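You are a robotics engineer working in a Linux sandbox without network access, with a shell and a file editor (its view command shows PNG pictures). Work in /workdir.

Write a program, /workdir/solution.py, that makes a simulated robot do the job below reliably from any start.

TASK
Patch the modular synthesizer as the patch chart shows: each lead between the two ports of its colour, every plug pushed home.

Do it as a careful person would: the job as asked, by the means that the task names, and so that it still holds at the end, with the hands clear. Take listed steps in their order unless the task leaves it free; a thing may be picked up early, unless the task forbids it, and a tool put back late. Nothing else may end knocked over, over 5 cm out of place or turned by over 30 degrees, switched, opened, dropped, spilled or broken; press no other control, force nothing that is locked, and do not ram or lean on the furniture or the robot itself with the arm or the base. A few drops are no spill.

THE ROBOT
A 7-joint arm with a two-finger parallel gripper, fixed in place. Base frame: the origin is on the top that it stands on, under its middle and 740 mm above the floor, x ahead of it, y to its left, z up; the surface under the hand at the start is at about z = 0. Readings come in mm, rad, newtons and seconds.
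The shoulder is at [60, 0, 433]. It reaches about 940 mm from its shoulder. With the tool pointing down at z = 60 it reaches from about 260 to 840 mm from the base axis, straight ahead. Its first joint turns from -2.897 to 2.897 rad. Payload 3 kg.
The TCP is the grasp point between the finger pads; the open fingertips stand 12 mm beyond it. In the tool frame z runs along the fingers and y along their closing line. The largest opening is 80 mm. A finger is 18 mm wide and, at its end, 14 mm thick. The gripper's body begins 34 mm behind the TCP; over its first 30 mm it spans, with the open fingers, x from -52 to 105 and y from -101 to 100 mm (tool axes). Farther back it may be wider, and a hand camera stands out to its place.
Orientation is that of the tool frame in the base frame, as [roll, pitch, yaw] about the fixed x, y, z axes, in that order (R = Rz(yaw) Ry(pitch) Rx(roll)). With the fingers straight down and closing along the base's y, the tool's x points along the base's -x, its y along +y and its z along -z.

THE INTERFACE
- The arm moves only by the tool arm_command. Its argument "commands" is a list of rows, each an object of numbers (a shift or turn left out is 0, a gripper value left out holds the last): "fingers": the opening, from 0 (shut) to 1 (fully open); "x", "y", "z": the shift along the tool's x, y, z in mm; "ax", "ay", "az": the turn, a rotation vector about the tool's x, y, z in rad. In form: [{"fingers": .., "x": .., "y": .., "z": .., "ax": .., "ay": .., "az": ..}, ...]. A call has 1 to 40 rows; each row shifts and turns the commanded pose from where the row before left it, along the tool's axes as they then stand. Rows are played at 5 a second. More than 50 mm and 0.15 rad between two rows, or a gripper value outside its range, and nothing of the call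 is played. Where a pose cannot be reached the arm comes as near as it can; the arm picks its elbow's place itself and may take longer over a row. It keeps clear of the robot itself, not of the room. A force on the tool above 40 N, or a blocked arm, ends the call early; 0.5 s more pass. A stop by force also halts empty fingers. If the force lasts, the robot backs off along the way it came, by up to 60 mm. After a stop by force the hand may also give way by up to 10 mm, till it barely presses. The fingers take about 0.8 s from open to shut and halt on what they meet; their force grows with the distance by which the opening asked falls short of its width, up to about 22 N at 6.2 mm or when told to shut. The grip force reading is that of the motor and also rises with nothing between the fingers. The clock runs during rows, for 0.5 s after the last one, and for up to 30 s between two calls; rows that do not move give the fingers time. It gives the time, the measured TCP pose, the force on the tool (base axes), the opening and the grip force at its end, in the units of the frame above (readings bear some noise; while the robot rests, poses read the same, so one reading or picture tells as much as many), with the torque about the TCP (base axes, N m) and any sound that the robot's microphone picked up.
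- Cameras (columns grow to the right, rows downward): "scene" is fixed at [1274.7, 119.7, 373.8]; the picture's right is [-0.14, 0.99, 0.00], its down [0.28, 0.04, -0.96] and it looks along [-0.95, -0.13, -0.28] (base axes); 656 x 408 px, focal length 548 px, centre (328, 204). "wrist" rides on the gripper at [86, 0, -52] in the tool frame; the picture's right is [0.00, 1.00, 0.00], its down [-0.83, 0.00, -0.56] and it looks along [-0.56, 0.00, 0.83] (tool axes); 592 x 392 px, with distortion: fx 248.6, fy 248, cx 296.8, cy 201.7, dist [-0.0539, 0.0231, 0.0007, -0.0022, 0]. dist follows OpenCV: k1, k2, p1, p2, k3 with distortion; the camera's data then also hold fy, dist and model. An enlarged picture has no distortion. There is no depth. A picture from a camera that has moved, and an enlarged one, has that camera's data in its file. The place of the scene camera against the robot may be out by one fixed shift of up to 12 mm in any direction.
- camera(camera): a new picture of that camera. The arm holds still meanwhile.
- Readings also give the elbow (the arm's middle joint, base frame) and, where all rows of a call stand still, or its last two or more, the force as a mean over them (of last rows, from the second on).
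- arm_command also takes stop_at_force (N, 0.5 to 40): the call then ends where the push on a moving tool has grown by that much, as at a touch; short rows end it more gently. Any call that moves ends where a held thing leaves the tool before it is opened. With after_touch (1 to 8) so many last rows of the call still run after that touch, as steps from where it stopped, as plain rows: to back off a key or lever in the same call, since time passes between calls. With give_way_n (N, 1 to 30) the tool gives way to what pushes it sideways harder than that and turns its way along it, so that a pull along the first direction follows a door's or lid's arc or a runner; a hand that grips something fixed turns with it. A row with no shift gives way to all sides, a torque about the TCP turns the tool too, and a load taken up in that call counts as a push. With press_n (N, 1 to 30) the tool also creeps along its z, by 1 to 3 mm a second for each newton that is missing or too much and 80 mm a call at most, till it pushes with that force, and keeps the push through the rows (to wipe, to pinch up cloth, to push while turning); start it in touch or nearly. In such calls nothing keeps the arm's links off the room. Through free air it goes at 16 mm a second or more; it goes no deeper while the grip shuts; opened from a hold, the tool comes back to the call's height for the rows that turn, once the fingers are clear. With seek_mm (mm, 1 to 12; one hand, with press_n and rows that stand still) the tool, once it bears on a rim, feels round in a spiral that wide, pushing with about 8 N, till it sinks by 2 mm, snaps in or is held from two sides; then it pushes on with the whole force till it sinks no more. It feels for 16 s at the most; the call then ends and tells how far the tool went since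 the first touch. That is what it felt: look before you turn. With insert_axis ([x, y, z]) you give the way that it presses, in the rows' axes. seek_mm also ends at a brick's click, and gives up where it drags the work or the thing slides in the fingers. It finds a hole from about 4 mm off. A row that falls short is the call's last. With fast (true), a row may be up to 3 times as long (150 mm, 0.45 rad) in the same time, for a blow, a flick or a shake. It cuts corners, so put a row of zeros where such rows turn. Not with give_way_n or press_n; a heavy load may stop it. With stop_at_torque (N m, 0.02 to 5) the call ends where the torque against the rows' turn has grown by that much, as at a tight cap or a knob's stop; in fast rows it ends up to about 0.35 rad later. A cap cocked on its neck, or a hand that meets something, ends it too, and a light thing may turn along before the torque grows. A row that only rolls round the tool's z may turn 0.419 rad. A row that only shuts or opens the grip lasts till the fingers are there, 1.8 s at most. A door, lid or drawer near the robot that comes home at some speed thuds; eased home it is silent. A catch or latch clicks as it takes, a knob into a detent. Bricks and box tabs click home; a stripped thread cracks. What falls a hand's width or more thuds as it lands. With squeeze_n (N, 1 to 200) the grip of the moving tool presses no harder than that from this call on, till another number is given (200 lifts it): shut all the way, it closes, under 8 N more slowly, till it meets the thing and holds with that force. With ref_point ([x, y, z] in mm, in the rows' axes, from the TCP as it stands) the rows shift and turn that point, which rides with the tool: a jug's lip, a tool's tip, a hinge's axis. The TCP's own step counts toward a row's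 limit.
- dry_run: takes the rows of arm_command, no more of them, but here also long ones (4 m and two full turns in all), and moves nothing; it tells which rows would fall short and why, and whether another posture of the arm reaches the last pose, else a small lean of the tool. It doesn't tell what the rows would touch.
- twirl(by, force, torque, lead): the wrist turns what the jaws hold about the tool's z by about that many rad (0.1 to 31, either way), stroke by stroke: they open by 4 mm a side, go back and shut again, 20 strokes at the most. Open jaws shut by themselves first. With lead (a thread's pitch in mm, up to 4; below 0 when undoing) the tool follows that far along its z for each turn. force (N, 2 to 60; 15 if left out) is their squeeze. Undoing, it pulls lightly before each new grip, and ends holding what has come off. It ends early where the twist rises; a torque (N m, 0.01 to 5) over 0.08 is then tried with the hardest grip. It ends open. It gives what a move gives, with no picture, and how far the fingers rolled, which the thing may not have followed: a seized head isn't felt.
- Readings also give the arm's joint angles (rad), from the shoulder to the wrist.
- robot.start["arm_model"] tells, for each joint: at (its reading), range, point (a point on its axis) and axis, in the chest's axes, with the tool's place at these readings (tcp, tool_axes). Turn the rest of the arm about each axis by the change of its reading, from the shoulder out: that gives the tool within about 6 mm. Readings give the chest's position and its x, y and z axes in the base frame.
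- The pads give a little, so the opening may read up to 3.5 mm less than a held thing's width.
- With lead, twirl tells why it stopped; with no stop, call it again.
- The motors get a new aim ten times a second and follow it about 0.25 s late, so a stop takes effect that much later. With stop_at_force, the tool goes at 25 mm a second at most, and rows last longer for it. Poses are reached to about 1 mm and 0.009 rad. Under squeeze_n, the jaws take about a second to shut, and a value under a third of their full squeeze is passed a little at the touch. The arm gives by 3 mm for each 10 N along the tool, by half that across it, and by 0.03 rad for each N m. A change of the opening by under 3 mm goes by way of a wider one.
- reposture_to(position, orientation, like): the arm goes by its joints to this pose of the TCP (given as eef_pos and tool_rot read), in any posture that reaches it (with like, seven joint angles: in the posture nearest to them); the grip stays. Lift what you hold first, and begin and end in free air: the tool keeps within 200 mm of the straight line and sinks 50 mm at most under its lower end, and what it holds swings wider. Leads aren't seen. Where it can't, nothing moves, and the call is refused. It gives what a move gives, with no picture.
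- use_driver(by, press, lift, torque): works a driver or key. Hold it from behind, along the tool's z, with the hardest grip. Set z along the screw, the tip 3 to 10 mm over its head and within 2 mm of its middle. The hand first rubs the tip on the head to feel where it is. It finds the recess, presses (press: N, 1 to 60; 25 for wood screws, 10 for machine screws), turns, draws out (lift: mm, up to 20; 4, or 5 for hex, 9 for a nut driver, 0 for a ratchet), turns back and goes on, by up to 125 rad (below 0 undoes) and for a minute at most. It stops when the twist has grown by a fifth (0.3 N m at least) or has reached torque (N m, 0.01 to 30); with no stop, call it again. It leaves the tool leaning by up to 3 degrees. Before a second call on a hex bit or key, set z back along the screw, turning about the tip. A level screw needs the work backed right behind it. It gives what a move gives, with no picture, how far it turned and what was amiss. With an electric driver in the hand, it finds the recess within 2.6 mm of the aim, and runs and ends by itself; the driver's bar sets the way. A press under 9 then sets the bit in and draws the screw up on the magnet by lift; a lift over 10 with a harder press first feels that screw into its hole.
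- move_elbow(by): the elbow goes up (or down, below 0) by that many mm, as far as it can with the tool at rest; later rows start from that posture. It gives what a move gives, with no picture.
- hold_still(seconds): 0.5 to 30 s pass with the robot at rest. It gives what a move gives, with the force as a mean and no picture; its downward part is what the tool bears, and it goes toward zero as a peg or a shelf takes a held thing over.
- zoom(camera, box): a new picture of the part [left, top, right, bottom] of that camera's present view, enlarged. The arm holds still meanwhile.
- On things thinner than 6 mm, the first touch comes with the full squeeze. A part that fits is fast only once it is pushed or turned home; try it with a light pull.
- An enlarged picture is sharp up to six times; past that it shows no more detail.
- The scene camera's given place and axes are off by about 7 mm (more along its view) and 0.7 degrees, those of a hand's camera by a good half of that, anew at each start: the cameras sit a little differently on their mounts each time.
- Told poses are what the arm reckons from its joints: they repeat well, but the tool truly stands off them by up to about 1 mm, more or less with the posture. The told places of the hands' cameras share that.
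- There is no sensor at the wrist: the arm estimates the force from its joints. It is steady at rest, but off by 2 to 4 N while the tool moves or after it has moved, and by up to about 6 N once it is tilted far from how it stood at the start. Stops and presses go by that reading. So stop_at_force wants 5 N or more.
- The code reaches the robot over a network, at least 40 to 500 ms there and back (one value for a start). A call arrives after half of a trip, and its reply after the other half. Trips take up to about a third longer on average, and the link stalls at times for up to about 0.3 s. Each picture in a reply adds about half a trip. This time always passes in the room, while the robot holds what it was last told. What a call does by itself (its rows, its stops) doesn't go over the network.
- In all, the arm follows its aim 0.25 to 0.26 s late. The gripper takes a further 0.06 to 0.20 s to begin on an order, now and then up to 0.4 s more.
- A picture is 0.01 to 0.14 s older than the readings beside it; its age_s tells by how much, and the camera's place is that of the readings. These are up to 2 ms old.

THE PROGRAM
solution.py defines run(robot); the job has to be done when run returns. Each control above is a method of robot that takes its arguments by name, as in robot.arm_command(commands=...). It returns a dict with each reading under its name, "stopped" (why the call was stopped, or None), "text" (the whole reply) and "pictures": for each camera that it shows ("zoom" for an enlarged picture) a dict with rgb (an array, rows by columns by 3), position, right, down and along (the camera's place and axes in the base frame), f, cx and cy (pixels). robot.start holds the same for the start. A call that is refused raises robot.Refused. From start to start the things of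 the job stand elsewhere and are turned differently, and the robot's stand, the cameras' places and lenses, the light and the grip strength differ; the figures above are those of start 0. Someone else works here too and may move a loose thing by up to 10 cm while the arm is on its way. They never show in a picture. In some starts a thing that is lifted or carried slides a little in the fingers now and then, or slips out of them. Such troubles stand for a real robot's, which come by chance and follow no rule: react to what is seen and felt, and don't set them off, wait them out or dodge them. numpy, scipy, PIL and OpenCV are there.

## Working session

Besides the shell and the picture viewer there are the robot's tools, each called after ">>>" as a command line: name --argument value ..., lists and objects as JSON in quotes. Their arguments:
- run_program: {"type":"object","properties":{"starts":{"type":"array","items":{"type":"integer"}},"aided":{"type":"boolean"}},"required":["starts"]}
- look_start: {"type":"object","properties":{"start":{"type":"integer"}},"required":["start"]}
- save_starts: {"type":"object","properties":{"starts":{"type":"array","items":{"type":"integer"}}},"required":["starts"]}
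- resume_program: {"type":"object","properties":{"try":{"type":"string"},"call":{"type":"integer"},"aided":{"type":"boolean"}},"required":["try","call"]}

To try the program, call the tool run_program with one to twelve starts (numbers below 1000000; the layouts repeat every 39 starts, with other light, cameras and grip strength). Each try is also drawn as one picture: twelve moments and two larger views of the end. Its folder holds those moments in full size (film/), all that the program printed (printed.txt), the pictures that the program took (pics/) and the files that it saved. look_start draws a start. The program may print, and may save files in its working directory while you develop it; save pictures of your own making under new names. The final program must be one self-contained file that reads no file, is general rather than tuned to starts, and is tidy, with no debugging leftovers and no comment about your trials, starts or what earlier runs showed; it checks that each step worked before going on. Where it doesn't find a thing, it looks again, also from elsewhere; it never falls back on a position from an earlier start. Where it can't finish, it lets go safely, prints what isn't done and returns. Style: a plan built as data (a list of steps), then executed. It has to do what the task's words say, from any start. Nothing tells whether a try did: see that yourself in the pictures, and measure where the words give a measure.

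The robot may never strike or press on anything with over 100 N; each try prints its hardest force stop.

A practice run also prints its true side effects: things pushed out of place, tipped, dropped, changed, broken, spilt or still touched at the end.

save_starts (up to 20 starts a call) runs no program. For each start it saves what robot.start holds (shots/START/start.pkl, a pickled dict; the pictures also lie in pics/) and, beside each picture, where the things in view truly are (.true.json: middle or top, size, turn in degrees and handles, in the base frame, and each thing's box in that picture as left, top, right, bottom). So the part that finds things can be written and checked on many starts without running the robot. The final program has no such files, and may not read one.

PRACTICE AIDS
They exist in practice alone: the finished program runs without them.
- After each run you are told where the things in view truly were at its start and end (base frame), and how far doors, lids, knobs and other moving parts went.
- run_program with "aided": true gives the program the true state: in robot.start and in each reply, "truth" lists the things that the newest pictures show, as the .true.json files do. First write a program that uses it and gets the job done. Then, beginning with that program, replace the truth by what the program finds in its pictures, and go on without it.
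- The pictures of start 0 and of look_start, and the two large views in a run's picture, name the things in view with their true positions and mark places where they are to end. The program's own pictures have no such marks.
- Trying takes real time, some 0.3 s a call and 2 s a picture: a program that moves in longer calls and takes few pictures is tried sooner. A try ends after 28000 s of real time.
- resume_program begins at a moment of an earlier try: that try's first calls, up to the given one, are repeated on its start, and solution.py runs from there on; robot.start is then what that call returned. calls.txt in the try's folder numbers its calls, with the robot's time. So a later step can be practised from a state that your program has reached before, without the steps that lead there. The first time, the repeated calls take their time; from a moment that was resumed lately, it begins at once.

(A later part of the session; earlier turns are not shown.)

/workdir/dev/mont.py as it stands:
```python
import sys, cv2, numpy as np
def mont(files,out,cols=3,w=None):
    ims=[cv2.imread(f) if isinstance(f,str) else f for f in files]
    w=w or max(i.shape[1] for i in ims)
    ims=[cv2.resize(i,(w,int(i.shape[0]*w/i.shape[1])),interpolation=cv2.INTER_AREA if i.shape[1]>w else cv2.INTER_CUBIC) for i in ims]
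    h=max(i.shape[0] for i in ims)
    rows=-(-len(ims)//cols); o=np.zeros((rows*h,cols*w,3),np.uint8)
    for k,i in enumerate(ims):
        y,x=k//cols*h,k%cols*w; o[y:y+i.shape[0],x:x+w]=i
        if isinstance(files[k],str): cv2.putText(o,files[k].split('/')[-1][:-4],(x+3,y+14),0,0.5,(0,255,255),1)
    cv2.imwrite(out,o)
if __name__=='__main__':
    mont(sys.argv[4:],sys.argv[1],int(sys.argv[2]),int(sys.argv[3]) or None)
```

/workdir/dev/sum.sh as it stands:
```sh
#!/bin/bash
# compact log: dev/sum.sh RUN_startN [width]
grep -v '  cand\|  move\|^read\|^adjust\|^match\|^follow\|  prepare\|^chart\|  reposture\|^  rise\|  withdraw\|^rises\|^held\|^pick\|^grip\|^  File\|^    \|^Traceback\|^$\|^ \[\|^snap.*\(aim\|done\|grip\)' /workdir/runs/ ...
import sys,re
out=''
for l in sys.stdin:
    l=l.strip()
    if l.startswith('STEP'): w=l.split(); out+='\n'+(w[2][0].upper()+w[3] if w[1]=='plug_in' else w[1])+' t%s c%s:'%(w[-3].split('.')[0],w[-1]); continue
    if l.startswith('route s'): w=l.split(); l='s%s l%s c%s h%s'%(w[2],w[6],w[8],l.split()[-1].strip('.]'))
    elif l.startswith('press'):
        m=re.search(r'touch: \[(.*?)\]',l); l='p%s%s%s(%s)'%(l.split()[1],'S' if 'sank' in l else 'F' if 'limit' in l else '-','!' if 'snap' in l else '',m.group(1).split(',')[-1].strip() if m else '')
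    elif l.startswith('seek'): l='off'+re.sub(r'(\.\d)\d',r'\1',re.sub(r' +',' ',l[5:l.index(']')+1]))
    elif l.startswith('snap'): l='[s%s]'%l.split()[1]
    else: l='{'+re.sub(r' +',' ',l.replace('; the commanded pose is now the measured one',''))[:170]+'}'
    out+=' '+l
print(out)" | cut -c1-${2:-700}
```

>>> run_program --starts '[316,321,322,323,331,325,332,333,335,339,342,350]'

```text
start 316: the program ran to its end; ended at 1148 s after 473 calls; force stops 0; side effects: none; picture: runs/036_start316/film.png
truly, at the start (base frame, mm): red patch lead middle [547.0, -68.0, 14.0]; red plug middle [527.0, 13.0, 17.0], turned -1.0 degrees; red plug middle [571.0, 12.0, 17.0], turned -1.0 degrees; yellow patch lead middle [283.0, -62.0, 14.0]; yellow plug middle [263.0, 19.0, 17.0], turned -1.0 degrees; yellow plug middle [307.0, 18.0, 17.0], turned -1.0 degrees; green patch lead middle [635.0, -70.0, 14.0]; green plug middle [615.0, 11.0, 17.0], turned -1.0 degrees; green plug middle [659.0, 10.0, 17.0], turned -1.0 degrees; blue patch lead middle [371.0, -64.0, 14.0]; blue plug middle [351.0, 17.0, 17.0], turned -1.0 degrees; blue plug middle [395.0, 16.0, 17.0], turned -1.0 degrees; orange patch lead middle [723.0, -71.0, 14.0]; orange plug middle [703.0, 10.0, 17.0], turned -1.0 degrees; orange plug middle [747.0, 9.0, 17.0], turned -1.0 degrees; purple patch lead middle [459.0, -66.0, 14.0]
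truly, at the end (base frame, mm): red patch lead middle [393.0, 84.0, 144.0]; red plug middle [424.0, 82.0, 68.0], turned 137.0 degrees; red plug middle [369.0, 83.0, 68.0], turned 55.0 degrees; yellow patch lead middle [487.0, 117.0, 136.0]; yellow plug middle [534.0, 79.0, 68.0], turned 179.0 degrees; yellow plug middle [425.0, 119.0, 68.0], turned 175.0 degrees; green patch lead middle [421.0, 91.0, 143.0]; green plug middle [370.0, 121.0, 68.0], turned 27.0 degrees; green plug middle [479.0, 80.0, 68.0], turned -62.0 degrees; blue patch lead middle [543.0, 107.0, 141.0]; blue plug middle [480.0, 118.0, 68.0], turned 28.0 degrees; blue plug middle [589.0, 78.0, 68.0], turned 2.0 degrees; orange patch lead middle [618.0, 88.0, 145.0]; orange plug middle [590.0, 116.0, 68.0], turned 40.0 degrees; orange plug middle [644.0, 77.0, 68.0], turned 15.0 degrees; purple patch lead middle [602.0, 116.0, 106.0]
plug_in: the yellow plug has slid too far in the fingers
plug_in: the yellow plug has slid too far in the fingers
plug_in: the yellow plug has slid too far in the fingers
All the leads are patched.

start 321: the program ran to its end; ended at 925 s after 373 calls; force stops 0; side effects: none; picture: runs/036_start321/film.png
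truly, at the start (base frame, mm): red patch lead middle [561.0, -165.0, 14.0]; red plug middle [538.0, -84.0, 17.0], turned 1.0 degrees; red plug middle [582.0, -84.0, 17.0], turned 1.0 degrees; yellow patch lead middle [297.0, -168.0, 14.0]; yellow plug middle [274.0, -88.0, 17.0], turned 1.0 degrees; yellow plug middle [318.0, -87.0, 17.0], turned 1.0 degrees; green patch lead middle [649.0, -164.0, 14.0]; green plug middle [626.0, -83.0, 17.0], turned 1.0 degrees; green plug middle [670.0, -83.0, 17.0], turned 1.0 degrees; blue patch lead middle [385.0, -167.0, 14.0]; blue plug middle [362.0, -87.0, 17.0], turned 1.0 degrees; blue plug middle [406.0, -86.0, 17.0], turned 1.0 degrees; orange patch lead middle [737.0, -162.0, 14.0]; orange plug middle [714.0, -82.0, 17.0], turned 1.0 degrees; orange plug middle [758.0, -82.0, 17.0], turned 1.0 degrees; purple patch lead middle [473.0, -166.0, 14.0]
truly, at the end (base frame, mm): red patch lead middle [403.0, -1.0, 139.0]; red plug middle [433.0, -20.0, 68.0], turned 120.0 degrees; red plug middle [378.0, -20.0, 68.0], turned 47.0 degrees; yellow patch lead middle [496.0, 19.0, 138.0]; yellow plug middle [543.0, -18.0, 68.0], turned -167.0 degrees; yellow plug middle [433.0, 18.0, 68.0], turned 114.0 degrees; green patch lead middle [439.0, 10.0, 142.0]; green plug middle [378.0, 18.0, 68.0], turned 139.0 degrees; green plug middle [488.0, -19.0, 68.0], turned 4.0 degrees; blue patch lead middle [552.0, 18.0, 136.0]; blue plug middle [488.0, 19.0, 68.0], turned 139.0 degrees; blue plug middle [598.0, -17.0, 68.0], turned 52.0 degrees; orange patch lead middle [641.0, 19.0, 142.0]; orange plug middle [653.0, -17.0, 69.0], turned 150.0 degrees; orange plug middle [598.0, 20.0, 68.0], turned 120.0 degrees; purple patch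 lead middle [594.0, 56.0, 100.0]
All the leads are patched.

start 322: the program ran to its end; ended at 1033 s after 383 calls; force stops 0; side effects: none; picture: runs/036_start322/film.png
truly, at the start (base frame, mm): red patch lead middle [544.0, -55.0, 14.0]; red plug middle [522.0, 26.0, 17.0], turned 0.0 degrees; red plug middle [566.0, 26.0, 17.0], turned 0.0 degrees; yellow patch lead middle [280.0, -54.0, 14.0]; yellow plug middle [258.0, 26.0, 17.0], turned 0.0 degrees; yellow plug middle [302.0, 26.0, 17.0], turned 0.0 degrees; green patch lead middle [632.0, -55.0, 14.0]; green plug middle [610.0, 26.0, 17.0], turned 0.0 degrees; green plug middle [654.0, 26.0, 17.0], turned 0.0 degrees; blue patch lead middle [368.0, -55.0, 14.0]; blue plug middle [346.0, 26.0, 17.0], turned 0.0 degrees; blue plug middle [390.0, 26.0, 17.0], turned 0.0 degrees; orange patch lead middle [720.0, -55.0, 14.0]; orange plug middle [698.0, 26.0, 17.0], turned 0.0 degrees; orange plug middle [742.0, 25.0, 17.0], turned 0.0 degrees; purple patch lead middle [456.0, -55.0, 14.0]
truly, at the end (base frame, mm): red patch lead middle [398.0, 107.0, 140.0]; red plug middle [363.0, 92.0, 68.0], turned 176.0 degrees; red plug middle [418.0, 92.0, 68.0], turned 132.0 degrees; yellow patch lead middle [483.0, 132.0, 132.0]; yellow plug middle [528.0, 92.0, 68.0], turned 173.0 degrees; yellow plug middle [418.0, 130.0, 68.0], turned 24.0 degrees; green patch lead middle [424.0, 115.0, 141.0]; green plug middle [473.0, 92.0, 68.0], turned 68.0 degrees; green plug middle [363.0, 131.0, 68.0], turned 27.0 degrees; blue patch lead middle [538.0, 120.0, 140.0]; blue plug middle [583.0, 92.0, 68.0], turned 127.0 degrees; blue plug middle [473.0, 130.0, 68.0], turned 43.0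 degrees; orange patch lead middle [612.0, 102.0, 145.0]; orange plug middle [583.0, 130.0, 68.0], turned 42.0 degrees; orange plug middle [638.0, 92.0, 68.0], turned 22.0 degrees; purple patch lead middle [599.0, 126.0, 99.0]
All the leads are patched.

start 323: the program ran to its end; ended at 919 s after 406 calls; force stops 0; side effects: none; picture: runs/036_start323/film.png
truly, at the start (base frame, mm): red patch lead middle [552.0, -68.0, 14.0]; red plug middle [531.0, 14.0, 17.0], turned 0.0 degrees; red plug middle [575.0, 13.0, 17.0], turned 0.0 degrees; yellow patch lead middle [289.0, -66.0, 14.0]; yellow plug middle [267.0, 15.0, 17.0], turned 0.0 degrees; yellow plug middle [311.0, 15.0, 17.0], turned 0.0 degrees; green patch lead middle [640.0, -68.0, 14.0]; green plug middle [619.0, 13.0, 17.0], turned 0.0 degrees; green plug middle [663.0, 13.0, 17.0], turned 0.0 degrees; blue patch lead middle [376.0, -66.0, 14.0]; blue plug middle [355.0, 15.0, 17.0], turned 0.0 degrees; blue plug middle [399.0, 14.0, 17.0], turned 0.0 degrees; orange patch lead middle [729.0, -68.0, 14.0]; orange plug middle [707.0, 13.0, 17.0], turned 0.0 degrees; orange plug middle [751.0, 13.0, 17.0], turned 0.0 degrees; purple patch lead middle [465.0, -67.0, 14.0]
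truly, at the end (base frame, mm): red patch lead middle [403.0, 74.0, 144.0]; red plug middle [427.0, 80.0, 68.0], turned 76.0 degrees; red plug middle [372.0, 81.0, 68.0], turned 41.0 degrees; yellow patch lead middle [487.0, 103.0, 141.0]; yellow plug middle [537.0, 80.0, 68.0], turned 65.0 degrees; yellow plug middle [427.0, 118.0, 68.0], turned 26.0 degrees; green patch lead middle [418.0, 90.0, 87.0]; green plug middle [372.0, 118.0, 68.0], turned 2.0 degrees; green plug middle [482.0, 80.0, 68.0], turned 159.0 degrees; blue patch lead middle [535.0, 95.0, 138.0]; blue plug middle [592.0, 79.0, 68.0], turned -6.0 degrees; blue plug middle [482.0, 118.0, 68.0], turned -9.0 degrees; orange patch lead middle [619.0, 88.0, 146.0]; orange plug middle [592.0, 118.0, 68.0], turned 33.0 degrees; orange plug middle [647.0, 79.0, 68.0], turned -18.0 degrees; purple patch lead middle [610.0, 108.0, 85.0]
All the leads are patched.

start 331: the program ran to its end; ended at 1910 s after 710 calls; force stops 0; side effects: none; picture: runs/036_start331/film.png
truly, at the start (base frame, mm): red patch lead middle [546.0, -69.0, 14.0]; red plug middle [525.0, 13.0, 17.0], turned -1.0 degrees; red plug middle [569.0, 12.0, 17.0], turned -1.0 degrees; yellow patch lead middle [282.0, -65.0, 14.0]; yellow plug middle [261.0, 16.0, 17.0], turned -1.0 degrees; yellow plug middle [305.0, 16.0, 17.0], turned -1.0 degrees; green patch lead middle [634.0, -70.0, 14.0]; green plug middle [613.0, 11.0, 17.0], turned -1.0 degrees; green plug middle [657.0, 11.0, 17.0], turned -1.0 degrees; blue patch lead middle [370.0, -66.0, 14.0]; blue plug middle [349.0, 15.0, 17.0], turned -1.0 degrees; blue plug middle [393.0, 14.0, 17.0], turned -1.0 degrees; orange patch lead middle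 [722.0, -71.0, 14.0]; orange plug middle [701.0, 10.0, 17.0], turned -1.0 degrees; orange plug middle [745.0, 9.0, 17.0], turned -1.0 degrees; purple patch lead middle [458.0, -67.0, 14.0]
truly, at the end (base frame, mm): red patch lead middle [399.0, -5.0, 17.0]; red plug middle [454.0, -5.0, 17.0], turned 52.0 degrees; yellow patch lead middle [379.0, 38.0, 124.0]; yellow plug middle [423.0, 10.0, 74.0], turned 169.0 degrees; yellow plug middle [308.0, 23.0, 71.0], turned 45.0 degrees; green patch lead middle [305.0, 16.0, 144.0]; green plug middle [254.0, 11.0, 72.0], turned 14.0 degrees; green plug middle [370.0, -2.0, 76.0], turned 16.0 degrees; blue patch lead middle [427.0, 45.0, 97.0]; blue plug middle [477.0, 22.0, 75.0], turned 166.0 degrees; blue plug middle [361.0, 35.0, 72.0], turned 30.0 degrees; orange patch lead middle [500.0, 38.0, 151.0]; orange plug middle [469.0, 59.0, 74.0], turned 177.0 degrees; orange plug middle [531.0, 34.0, 76.0], turned 11.0 degrees; purple patch lead middle [483.0, 47.0, 85.0]; purple plug middle [415.0, 47.0, 73.0], turned 152.0 degrees
plug_in: the blue plug has slid too far in the fingers
plug_in: the fingers missed the green plug's barrel
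plug_in: the red plug didn't find its jack
plug_in: a plug has come out again
plug_in: a plug has come out again
plug_in: a plug has come out again
plug_in: the fingers missed the purple plug's barrel
plug_in: something lay in the hand's way to the purple plug
plug_in: a plug has come out again
plug_in: the orange plug went in without a snap
plug_in: the fingers missed the orange plug's barrel
plug_in: the orange plug isn't where it was seen
plug_in: the orange plug went in without a snap
plug_in: the orange plug went in without a snap
plug_in: the orange plug went in without a snap
plug_in: the orange plug went in without a snap
plug_in: the blue plug went in without a snap

start 325: the program ran to its end; ended at 837 s after 375 calls; force stops 0; side effects: none; picture: runs/036_start325/film.png
truly, at the start (base frame, mm): red patch lead middle [211.0, 433.0, 14.0]; red plug middle [285.0, 393.0, 17.0], turned -134.0 degrees; red plug middle [254.0, 361.0, 17.0], turned -134.0 degrees; yellow patch lead middle [395.0, 623.0, 14.0]; yellow plug middle [468.0, 583.0, 17.0], turned -134.0 degrees; yellow plug middle [438.0, 551.0, 17.0], turned -134.0 degrees; green patch lead middle [151.0, 370.0, 14.0]; green plug middle [224.0, 329.0, 17.0], turned -134.0 degrees; green plug middle [193.0, 298.0, 17.0], turned -134.0 degrees; blue patch lead middle [334.0, 560.0, 14.0]; blue plug middle [407.0, 519.0, 17.0], turned -134.0 degrees; blue plug middle [376.0, 488.0, 17.0], turned -134.0 degrees; orange patch lead middle [89.0, 306.0, 14.0]; orange plug middle [162.0, 266.0, 17.0], turned -134.0 degrees; orange plug middle [132.0, 234.0, 17.0], turned -134.0 degrees; purple patch lead middle [273.0, 496.0, 14.0]
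truly, at the end (base frame, mm): red patch lead middle [422.0, 430.0, 146.0]; red plug middle [405.0, 422.0, 68.0], turned 58.0 degrees; red plug middle [443.0, 462.0, 68.0], turned -65.0 degrees; yellow patch lead middle [378.0, 362.0, 142.0]; yellow plug middle [328.0, 343.0, 68.0], turned 12.0 degrees; yellow plug middle [432.0, 396.0, 68.0], turned -91.0 degrees; green patch lead middle [413.0, 412.0, 143.0]; green plug middle [470.0, 435.0, 68.0], turned -98.0 degrees; green plug middle [367.0, 382.0, 68.0], turned -138.0 degrees; blue patch lead middle [342.0, 328.0, 142.0]; blue plug middle [394.0, 356.0, 68.0], turned -95.0 degrees; blue plug middle [290.0, 303.0, 68.0], turned -113.0 degrees; orange patch lead middle [277.0, 279.0, 146.0]; orange plug middle [318.0, 277.0, 69.0], turned -89.0 degrees; orange plug middle [252.0, 264.0, 68.0], turned 167.0 degrees; purple patch lead middle [335.0, 260.0, 85.0]
All the leads are patched.

start 332: the program ran to its end; ended at 828 s after 379 calls; force stops 0; side effects: none; picture: runs/036_start332/film.png
truly, at the start (base frame, mm): red patch lead middle [168.0, 477.0, 14.0]; red plug middle [240.0, 435.0, 16.0], turned -136.0 degrees; red plug middle [209.0, 404.0, 16.0], turned -136.0 degrees; yellow patch lead middle [357.0, 662.0, 14.0]; yellow plug middle [429.0, 620.0, 16.0], turned -136.0 degrees; yellow plug middle [398.0, 589.0, 16.0], turned -136.0 degrees; green patch lead middle [106.0, 416.0, 14.0]; green plug middle [178.0, 373.0, 16.0], turned -136.0 degrees; green plug middle [146.0, 342.0, 16.0], turned -136.0 degrees; blue patch lead middle [294.0, 600.0, 14.0]; blue plug middle [366.0, 558.0, 16.0], turned -136.0 degrees; blue plug middle [335.0, 527.0, 16.0],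 turned -136.0 degrees; orange patch lead middle [43.0, 353.0, 14.0]; orange plug middle [115.0, 311.0, 16.0], turned -136.0 degrees; orange plug middle [83.0, 281.0, 16.0], turned -136.0 degrees; purple patch lead middle [231.0, 538.0, 14.0]
truly, at the end (base frame, mm): red patch lead middle [371.0, 482.0, 147.0]; red plug middle [401.0, 499.0, 68.0], turned -67.0 degrees; red plug middle [361.0, 461.0, 68.0], turned -122.0 degrees; yellow patch lead middle [331.0, 413.0, 143.0]; yellow plug middle [388.0, 434.0, 68.0], turned -95.0 degrees; yellow plug middle [283.0, 384.0, 68.0], turned -138.0 degrees; green patch lead middle [372.0, 442.0, 143.0]; green plug middle [322.0, 422.0, 68.0], turned -7.0 degrees; green plug middle [427.0, 472.0, 68.0], turned -90.0 degrees; blue patch lead middle [295.0, 361.0, 142.0]; blue plug middle [244.0, 345.0, 68.0], turned 9.0 degrees; blue plug middle [349.0, 395.0, 68.0], turned -94.0 degrees; orange patch lead middle [232.0, 322.0, 144.0]; orange plug middle [270.0, 318.0, 69.0], turned -108.0 degrees; orange plug middle [204.0, 307.0, 68.0], turned -149.0 degrees; purple patch lead middle [259.0, 310.0, 106.0]
All the leads are patched.

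start 333: the program ran to its end; ended at 788 s after 374 calls; force stops 0; side effects: none; picture: runs/036_start333/film.png
truly, at the start (base frame, mm): red patch lead middle [168.0, 472.0, 14.0]; red plug middle [242.0, 432.0, 16.0], turned -133.0 degrees; red plug middle [212.0, 400.0, 16.0], turned -133.0 degrees; yellow patch lead middle [350.0, 663.0, 14.0]; yellow plug middle [423.0, 623.0, 16.0], turned -133.0 degrees; yellow plug middle [393.0, 591.0, 16.0], turned -133.0 degrees; green patch lead middle [108.0, 408.0, 14.0]; green plug middle [181.0, 368.0, 16.0], turned -133.0 degrees; green plug middle [151.0, 336.0, 16.0], turned -133.0 degrees; blue patch lead middle [289.0, 599.0, 14.0]; blue plug middle [363.0, 560.0, 16.0], turned -133.0 degrees; blue plug middle [333.0, 528.0, 16.0], turned -133.0 degrees; orange patch lead middle [47.0, 343.0, 14.0]; orange plug middle [121.0, 304.0, 16.0], turned -133.0 degrees; orange plug middle [91.0, 272.0, 16.0], turned -133.0 degrees; purple patch lead middle [229.0, 535.0, 14.0]
truly, at the end (base frame, mm): red patch lead middle [369.0, 484.0, 146.0]; red plug middle [400.0, 502.0, 68.0], turned -61.0 degrees; red plug middle [362.0, 462.0, 68.0], turned -122.0 degrees; yellow patch lead middle [335.0, 402.0, 142.0]; yellow plug middle [286.0, 382.0, 68.0], turned -8.0 degrees; yellow plug middle [389.0, 436.0, 68.0], turned -96.0 degrees; green patch lead middle [374.0, 441.0, 142.0]; green plug middle [324.0, 422.0, 68.0], turned 10.0 degrees; green plug middle [427.0, 476.0, 68.0], turned -87.0 degrees; blue patch lead middle [298.0, 361.0, 142.0]; blue plug middle [248.0, 343.0, 68.0], turned 5.0 degrees; blue plug middle [352.0, 396.0, 68.0], turned -98.0 degrees; orange patch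 lead middle [236.0, 316.0, 146.0]; orange plug middle [276.0, 316.0, 68.0], turned -103.0 degrees; orange plug middle [211.0, 302.0, 68.0], turned -126.0 degrees; purple patch lead middle [264.0, 307.0, 106.0]
All the leads are patched.

start 335: the program ran to its end; ended at 874 s after 398 calls; force stops 0; side effects: none; picture: runs/036_start335/film.png
truly, at the start (base frame, mm): red patch lead middle [200.0, 432.0, 14.0]; red plug middle [272.0, 389.0, 17.0], turned -136.0 degrees; red plug middle [240.0, 358.0, 17.0], turned -136.0 degrees; yellow patch lead middle [391.0, 614.0, 14.0]; yellow plug middle [463.0, 571.0, 17.0], turned -136.0 degrees; yellow plug middle [431.0, 541.0, 17.0], turned -136.0 degrees; green patch lead middle [137.0, 371.0, 14.0]; green plug middle [208.0, 328.0, 17.0], turned -136.0 degrees; green plug middle [177.0, 297.0, 17.0], turned -136.0 degrees; blue patch lead middle [328.0, 553.0, 14.0]; blue plug middle [399.0, 510.0, 17.0], turned -136.0 degrees; blue plug middle [367.0, 480.0, 17.0], turned -136.0 degrees; orange patch lead middle [73.0, 310.0, 14.0]; orange plug middle [145.0, 267.0, 17.0], turned -136.0 degrees; orange plug middle [113.0, 237.0, 17.0], turned -136.0 degrees; purple patch lead middle [264.0, 492.0, 14.0]
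truly, at the end (base frame, mm): red patch lead middle [415.0, 414.0, 142.0]; red plug middle [433.0, 451.0, 68.0], turned -70.0 degrees; red plug middle [393.0, 413.0, 68.0], turned -118.0 degrees; yellow patch lead middle [373.0, 339.0, 136.0]; yellow plug middle [314.0, 337.0, 68.0], turned 65.0 degrees; yellow plug middle [420.0, 386.0, 68.0], turned -42.0 degrees; green patch lead middle [400.0, 408.0, 142.0]; green plug middle [459.0, 424.0, 68.0], turned -88.0 degrees; green plug middle [354.0, 375.0, 68.0], turned -138.0 degrees; blue patch lead middle [326.0, 311.0, 141.0]; blue plug middle [274.0, 299.0, 68.0], turned 8.0 degrees; blue plug middle [380.0, 348.0, 68.0], turned -91.0 degrees; orange patch lead middle [279.0, 265.0, 134.0]; orange plug middle [300.0, 271.0, 68.0], turned -119.0 degrees; orange plug middle [234.0, 261.0, 69.0], turned -137.0 degrees; purple patch lead middle [290.0, 274.0, 104.0]
plug_in: the purple lead lay over the jack
All the leads are patched.

start 339: the program ran to its end; ended at 1352 s after 489 calls; force stops 0; side effects: none; picture: runs/036_start339/film.png
truly, at the start (base frame, mm): red patch lead middle [170.0, 463.0, 14.0]; red plug middle [244.0, 423.0, 16.0], turned -134.0 degrees; red plug middle [214.0, 391.0, 16.0], turned -134.0 degrees; yellow patch lead middle [353.0, 653.0, 14.0]; yellow plug middle [427.0, 613.0, 16.0], turned -134.0 degrees; yellow plug middle [396.0, 582.0, 16.0], turned -134.0 degrees; green patch lead middle [110.0, 400.0, 14.0]; green plug middle [183.0, 359.0, 16.0], turned -134.0 degrees; green plug middle [153.0, 328.0, 16.0], turned -134.0 degrees; blue patch lead middle [293.0, 590.0, 14.0]; blue plug middle [366.0, 550.0, 16.0], turned -134.0 degrees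; blue plug middle [335.0, 518.0, 16.0], turned -134.0 degrees; orange patch lead middle [49.0, 336.0, 14.0]; orange plug middle [122.0, 296.0, 16.0], turned -134.0 degrees; orange plug middle [92.0, 264.0, 16.0], turned -134.0 degrees; purple patch lead middle [232.0, 526.0, 14.0]
truly, at the end (base frame, mm): red patch lead middle [388.0, 451.0, 140.0]; red plug middle [363.0, 455.0, 68.0], turned 67.0 degrees; red plug middle [403.0, 494.0, 68.0], turned -67.0 degrees; yellow patch lead middle [335.0, 394.0, 141.0]; yellow plug middle [284.0, 380.0, 68.0], turned -2.0 degrees; yellow plug middle [389.0, 428.0, 68.0], turned -95.0 degrees; green patch lead middle [370.0, 447.0, 143.0]; green plug middle [429.0, 466.0, 68.0], turned -90.0 degrees; green plug middle [323.0, 418.0, 68.0], turned -134.0 degrees; blue patch lead middle [295.0, 355.0, 141.0]; blue plug middle [244.0, 342.0, 68.0], turned 11.0 degrees; blue plug middle [350.0, 390.0, 68.0], turned -93.0 degrees; orange patch lead middle [231.0, 311.0, 146.0]; orange plug middle [270.0, 314.0, 69.0], turned -95.0 degrees; orange plug middle [204.0, 304.0, 68.0], turned -96.0 degrees; purple patch lead middle [278.0, 327.0, 85.0]
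plug_in: no purple plug lay where it could be taken
plug_in: no purple plug lay where it could be taken
plug_in: no purple plug lay where it could be taken
plug_in: the purple plug didn't find its jack
All the leads are patched.

start 342: the program ran to its end; ended at 834 s after 374 calls; force stops 0; side effects: none; picture: runs/036_start342/film.png
truly, at the start (base frame, mm): red patch lead middle [176.0, 462.0, 14.0]; red plug middle [249.0, 420.0, 16.0], turned -135.0 degrees; red plug middle [218.0, 389.0, 16.0], turned -135.0 degrees; yellow patch lead middle [363.0, 648.0, 14.0]; yellow plug middle [436.0, 607.0, 16.0], turned -135.0 degrees; yellow plug middle [405.0, 576.0, 16.0], turned -135.0 degrees; green patch lead middle [114.0, 400.0, 14.0]; green plug middle [187.0, 358.0, 16.0], turned -135.0 degrees; green plug middle [156.0, 327.0, 16.0], turned -135.0 degrees; blue patch lead middle [301.0, 586.0, 14.0]; blue plug middle [373.0, 545.0, 16.0], turned -135.0 degrees; blue plug middle [342.0, 513.0, 16.0], turned -135.0 degrees; orange patch lead middle [52.0, 337.0, 14.0]; orange plug middle [125.0, 296.0, 16.0], turned -135.0 degrees; orange plug middle [93.0, 264.0, 16.0], turned -135.0 degrees; purple patch lead middle [239.0, 524.0, 14.0]
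truly, at the end (base frame, mm): red patch lead middle [387.0, 456.0, 147.0]; red plug middle [369.0, 447.0, 68.0], turned 40.0 degrees; red plug middle [409.0, 486.0, 69.0], turned -57.0 degrees; yellow patch lead middle [339.0, 395.0, 143.0]; yellow plug middle [396.0, 420.0, 68.0], turned -64.0 degrees; yellow plug middle [292.0, 369.0, 68.0], turned -132.0 degrees; green patch lead middle [377.0, 438.0, 143.0]; green plug middle [435.0, 459.0, 68.0], turned -91.0 degrees; green plug middle [331.0, 408.0, 68.0], turned -137.0 degrees; blue patch lead middle [303.0, 346.0, 142.0]; blue plug middle [253.0, 330.0, 68.0], turned 4.0 degrees; blue plug middle [358.0, 381.0, 68.0], turned -98.0 degrees; orange patch lead middle [240.0, 305.0, 146.0]; orange plug middle [280.0, 304.0, 69.0], turned -99.0 degrees; orange plug middle [214.0, 291.0, 68.0], turned -139.0 degrees; purple patch lead middle [297.0, 285.0, 88.0]
All the leads are patched.

start 350: the program ran to its end; ended at 1536 s after 604 calls; force stops 0; side effects: none; picture: runs/036_start350/film.png
truly, at the start (base frame, mm): red patch lead middle [406.0, -177.0, 14.0]; red plug middle [363.0, -249.0, 17.0], turned 134.0 degrees; red plug middle [332.0, -217.0, 17.0], turned 134.0 degrees; yellow patch lead middle [589.0, -367.0, 14.0]; yellow plug middle [546.0, -438.0, 17.0], turned 134.0 degrees; yellow plug middle [516.0, -407.0, 17.0], turned 134.0 degrees; green patch lead middle [344.0, -114.0, 14.0]; green plug middle [301.0, -186.0, 17.0], turned 134.0 degrees; green plug middle [271.0, -154.0, 17.0], turned 134.0 degrees; blue patch lead middle [528.0, -303.0, 14.0]; blue plug middle [485.0, -375.0, 17.0], turned 134.0 degrees; blue plug middle [454.0, -344.0, 17.0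], turned 134.0 degrees; orange patch lead middle [282.0, -51.0, 14.0]; orange plug middle [240.0, -123.0, 17.0], turned 134.0 degrees; orange plug middle [209.0, -91.0, 17.0], turned 134.0 degrees; purple patch lead middle [466.0, -240.0, 14.0]
truly, at the end (base frame, mm): red patch lead middle [380.0, -389.0, 94.0]; red plug middle [426.0, -410.0, 68.0], turned -73.0 degrees; red plug middle [388.0, -371.0, 68.0], turned 160.0 degrees; yellow patch lead middle [311.0, -354.0, 132.0]; yellow plug middle [311.0, -292.0, 68.0], turned -87.0 degrees; yellow plug middle [361.0, -398.0, 68.0], turned 167.0 degrees; green patch lead middle [391.0, -376.0, 138.0]; green plug middle [399.0, -437.0, 68.0], turned 139.0 degrees; green plug middle [350.0, -332.0, 68.0], turned 76.0 degrees; blue patch lead middle [281.0, -315.0, 124.0]; blue plug middle [273.0, -253.0, 69.0], turned -67.0 degrees; blue plug middle [322.0, -358.0, 68.0], turned 173.0 degrees; orange patch lead middle [215.0, -263.0, 95.0]; orange plug middle [234.0, -214.0, 68.0], turned -100.0 degrees; orange plug middle [246.0, -279.0, 68.0], turned -163.0 degrees; purple patch lead middle [249.0, -261.0, 82.0]
plug_in: the orange plug went in without a snap
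plug_in: the orange plug went in without a snap
plug_in: the orange plug went in without a snap
plug_in: the orange plug went in without a snap
plug_in: the orange plug went in without a snap
plug_in: the way to the plug is out of reach
plug_in: no orange plug lay where it could be taken
plug_in: something lay in the hand's way to the green plug
plug_in: the red plug slipped out of the fingers
All the leads are patched.
```

```bash
cd /workdir; grep -v "^  move\|^  cand\|^  rise\|^  prepare\|^  reposture\|^follow" runs/036_start331/log.txt | cut -c1-230 | awk '/STEP plug_in green/{f=1} f' | head -120
```

```text
STEP plug_in green 0B 820.0 call 300
rises orange -0.2 0.1
rises yellow -0.4 -0.1
rises blue -0.5 -0.5
rises purple -0.5 -0.0
route slant 43 skew 0 lean -10 cost 6.1 grip 1.9 n 260 via [ -47. -108.   74.] [-12. -28.  28.]
pick green [110.32 -74.15 -40.24] [0.01 1.   0.01] refit [ 0.05 -0.04  0.3 ] [1. 1. 1. 1.] held [ 4.92  0.   21.94]
grip 10.0 [-0.34  1.07 -0.7 ]
held [-1.44  0.22  0.66] 0.0 0.59
press 11 4.5 stopped in row 3: it sank and bears again, or is held from two sides; the commanded pose is now the measured one ['the tool went since the first touch: [0.2, 0.3, -5.6]', 'heard: snap'] 10.0 [-0.3, 2.1, 1.3]
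seek [ 0.44 -0.59  0.62] True bias [ 0.19 -0.54  0.  ]
  withdraw 0 1.797
snap 11 done
STEP plug_in green 2F 912.9 call 333
rises orange -0.1 -0.6
rises yellow -0.6 -0.4
rises green -0.2 inf
rises blue -1.0 -0.7
rises purple -0.4 -0.3
route slant 54 skew -21 lean 160 cost 8.3 grip 4.9 n 93 via [-29. -80.  50.] [-10. -28.  28.]
pick green [-191.16 -122.66  -39.04] [-0.76 -0.52 -0.38] refit [ 0.06 -0.04  0.06] [1. 1. 1. 1.] held [ 7.65  0.   19.89]
grip 0.0 [0.57 0.44 0.58]
SETBACK the fingers missed the green plug's barrel
snap 12 setback
  withdraw 0 1.078
STEP plug_in green 2F 962.8 call 351
rises orange -0.8 -0.5
rises yellow -0.8 -0.1
rises green -0.5 inf
rises blue -0.8 -0.6
rises purple -0.1 -0.6
route slant 54 skew -12 lean -180 cost 9.8 grip 2.8 n 130 via [ -0. -85.  50.] [ -0. -30.  28.]
pick green [-194.7  -117.84  -39.14] [-0.77 -0.52 -0.37] refit [ 0.17 -0.12 -0.52] [1. 1. 1. 1.] held [ 9.18  0.   18.78]
grip 9.8 [-0.25  0.17  0.33]
held [ 1.24 -2.43  0.6 ] 3.438 0.543
press 11 4.5 stopped in row 3: it sank and bears again, or is held from two sides; the commanded pose is now the measured one ['the tool went since the first touch: [0.2, -0.5, -5.9]', 'heard: snap'] 10.0 [0.7, -3.2, -1.4]
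seek [-0.2   0.19  0.57] True bias [ 0.21 -0.55  0.  ]
  withdraw 0 0.165
snap 13 done
STEP plug_in red 1F 1030.5 call 376
rises orange -0.1 -0.1
rises yellow -0.2 -0.0
rises green -0.2 -0.6
rises blue -0.2 -0.5
rises purple -0.3 None
route slant -62 skew 0 lean 130 cost 15.9 grip 4.1 n 253 via [ 103. -180.   74.] [ 15. -26.  28.]
pick red [ 22.23 -73.26 -39.5 ] [-0.    1.    0.04] refit [-0.17 -0.08  0.12] [1.   0.93 1.   1.  ] held [-9.63  0.   18.06]
grip 9.8 [-0.02 -0.78 -0.98]
held [0.   1.89 0.74] 3.438 0.595
press 11 4.5 None ['the tool went since the first touch: [-1.3, -5.2, -6.8]'] 10.0 [1.4, -2.7, 8.0]
seek [-2.22 -4.42  7.15] False bias [ 0.19 -0.54  0.  ]
held [0.2  6.3  1.12] 1.862 0.349
stands [-2.22 -4.42  7.15] [ 0.   -0.01 -1.  ]
held [0.   4.67 0.74] 5.73 0.408
press 11 4.5 stopped in row 3: it sank and bears again, or is held from two sides; the commanded pose is now the measured one ['the tool went since the first touch: [-1.0, -1.5, -8.3]'] 10.0 [0.8, -3.2, 4.5]
press 18 1 None ['the tool went since the first touch: [0.9, -1.2, 0.0]'] 10.0 [-1.7, -1.1, 9.9]
seek [ 1.13 -2.3  -2.06] False bias [ 0.19 -0.54  0.  ]
held [-1.02 -7.45  0.6 ] -16.043 0.384
stands [14.78  9.43  2.2 ] [ 0.32  0.27 -0.91]
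held [-0.4   0.5   0.74] -8.021 0.314
press 11 4.5 stopped in row 3: it sank and bears again, or is held from two sides; the commanded pose is now the measured one ['the tool went since the first touch: [-2.8, -2.6, -9.0]'] 9.2 [1.0, -2.0, 3.4]
press 18 1 None ['the tool went since the first touch: [-0.4, 0.6, 0.0]'] 9.0 [-0.4, -2.4, 7.1]
seek [ 1.38  1.7  -4.76] False bias [ 0.19 -0.54  0.  ]
held [-0.2   2.21  0.2 ] -4.011 0.278
stands [ 1.38  1.7  -4.76] [ 0.04  0.03 -1.  ]
TROUBLE the red plug didn't find its jack
snap 14 setback
STOP stopped in row 5: the held thing left the tool; the commanded pose is now the measured one [408.   70.3 166.4] left [ 104.5  -178.44   78.6 ] [1.8, -3.1, 3.6]
CAUGHT
STOP stopped in row 7: the force on the tool changed by as much as was asked; the commanded pos [407.6  70.3 189.7] left [ 104.9  -178.44   85.3 ] [0.9, -1.8, -1.4]
CAUGHT
STOP stopped in row 7: the force on the tool changed by as much as was asked; the commanded pos [408.1  69.7 192.8] left [ 104.4  -177.84  112.2 ] [0.7, -2.6, -1.7]
CAUGHT
set_down 9.576
STOP stopped in row 6: the force on the tool changed by as much as was asked; the commanded pos [407.4  70.4 194.5] left [  44.39 -120.96 -149.11] [1.3, -1.7, -4.6]
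SETBACK the red plug didn't find its jack
snap 15 setback
  withdraw 0 inf
STOP stopped in row 1: the force on the tool changed by as much as was asked; the commanded pos [408.   68.8 196.4] left [-5.83 -4.54 66.  ] [7.2, -2.9, -7.8]
snap 16 snag
STOP stopped in row 2: the force on the tool changed by as much as was asked; the commanded pos [408.5  69.4 197.8] left [ 0.1  0.1 41.4] [7.4, -3.5, -10.8]
  withdraw 1 inf
STOP stopped in row 1: the force on the tool changed by as much as was asked; the commanded pos [408.6  69.1 198.8] left [-6.56 -4.86 67.21] [6.8, -1.9, -12.0]
snap 17 snag
  withdraw 2 inf
STOP stopped in row 1: the force on the tool changed by as much as was asked; the commanded pos [373.3  42.1 195.6] left [-6.06 -3.93 68.62] [2.9, -1.1, -4.2]
snap 18 snag
STOP stopped in row 2: the force on the tool changed by as much as was asked; the commanded pos [376.2  40.3 197.1] left [ 13.35 -16.34  14.04] [1.2, 0.0, -6.1]
  withdraw 3 inf
STOP stopped in row 1: the force on the tool changed by as much as was asked; the commanded pos [375.8  40.6 196.9] left [-6.04 -5.53 68.4 ] [1.8, -0.6, -6.9]
snap 19 snag
STOP stopped in row 3: the force on the tool changed by as much as was asked; the commanded pos [373.2  44.2 198.5] left [-12.8   15.48  13.49] [4.0, -0.5, -10.2]
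  withdraw 4 inf
STOP stopped in row 1: the force on the tool changed by as much as was asked; the commanded pos [373.6  43.7 198.5] left [-6.85 -4.68 68.21] [2.5, -0.6, -9.0]
snap 20 snag
STOP stopped in row 2: the force on the tool changed by as much as was asked; the commanded pos [373.6  44.9 198.5] left [-0.4 -0.7 45. ] [3.5, -1.1, -8.4]
  withdraw 5 inf
STOP stopped in row 1: the force on the tool changed by as much as was asked; the commanded pos [373.3  44.  198.7] left [-6.16 -4.3  68.  ] [2.7, -0.8, -8.8]
snap 21 snag
STOP stopped in row 3: the force on the tool changed by as much as was asked; the commanded pos [367.6  38.1 196.9] left [-29.15 -21.3    1.6 ] [3.3, -1.1, -6.5]
  withdraw 6 inf
STOP stopped in row 2: the force on the tool changed by as much as was asked; the commanded pos [367.2  37.1 198.1] left [-6.08 -4.13 67.01] [3.9, 0.6, -7.7]
snap 22 snag
STOP stopped in row 3: the force on the tool changed by as much as was asked; the commanded pos [372.2  32.4 199.4] left [ 11.15 -13.71  12.84] [5.4, -1.4, -8.8]
  withdraw 7 inf
STEP plug_in red 1F 1255.3 call 452
HEARD ['heard: thud']
MOVED [-112.75  -79.03    0.  ] 11.06
rises red None inf
rises orange None None
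rises yellow None None
rises green None 6.8
UNFILLED green Port(column=2, row=0) 6.779
rises blue None None
rises purple None None
rises orange None 5.7
UNFILLED orange Port(column=5, row=0) 5.75
rises yellow None None
rises green None None
rises blue None None
```

```bash
cd /workdir && ls runs/036_start331 | head -80; cat dev/odd.sh
```

```text
calls.txt
film
film.png
log.txt
pics
printed.txt
s01_done.png
s02_done.png
s03_done.png
s04_done.png
s05_setback.png
s06_setback.png
s07_done.png
s08_done.png
s09_done.png
s10_done.png
s11_done.png
s12_setback.png
s13_done.png
s14_setback.png
s15_setback.png
s16_snag.png
s17_snag.png
s18_snag.png
s19_snag.png
s20_snag.png
s21_snag.png
s22_snag.png
s23_setback.png
s24_setback.png
s25_setback.png
s26_setback.png
s27_setback.png
s28_setback.png
s29_setback.png
s30_setback.png
s31_setback.png
s32_setback.png
s33_setback.png
s34_setback.png
s35_setback.png
s36_setback.png
solution.py
start.pkl
state0000.pkl
state0024.pkl
state0055.pkl
state0084.pkl
state0112.pkl
state0139.pkl
state0186.pkl
state0217.pkl
state0244.pkl
state0271.pkl
state0300.pkl
state0333.pkl
state0351.pkl
state0376.pkl
state0452.pkl
state0484.pkl
state0494.pkl
state0504.pkl
state0522.pkl
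state0540.pkl
state0550.pkl
state0572.pkl
state0593.pkl
state0610.pkl
state0630.pkl
state0650.pkl
state0670.pkl
state0690.pkl
#!/bin/bash
# only the steps with something odd
/workdir/dev/sum.sh $1 5000 | sed 's/STOP stopped in row [0-9]*: the force on the tool changed by as much as was asked; the commanded pos*e*/STOP/g; s/\[[-0-9., ]*\] left \[[-0-9. ]*\]//g; s/{refused [^}]*}/{ref}/g' | grep '{\|p22\|p11-' | cut -c1-${2:-420}
```

```bash
cd /workdir && python3 dev/mont.py view/m.png 2 820 runs/036_start331/s13_done.png runs/036_start331/s14_setback.png runs/036_start331/s15_setback.png runs/036_start331/s17_snag.png runs/036_start331/s22_snag.png runs/036_start331/s23_setback.png
```

```text
(no output)
```

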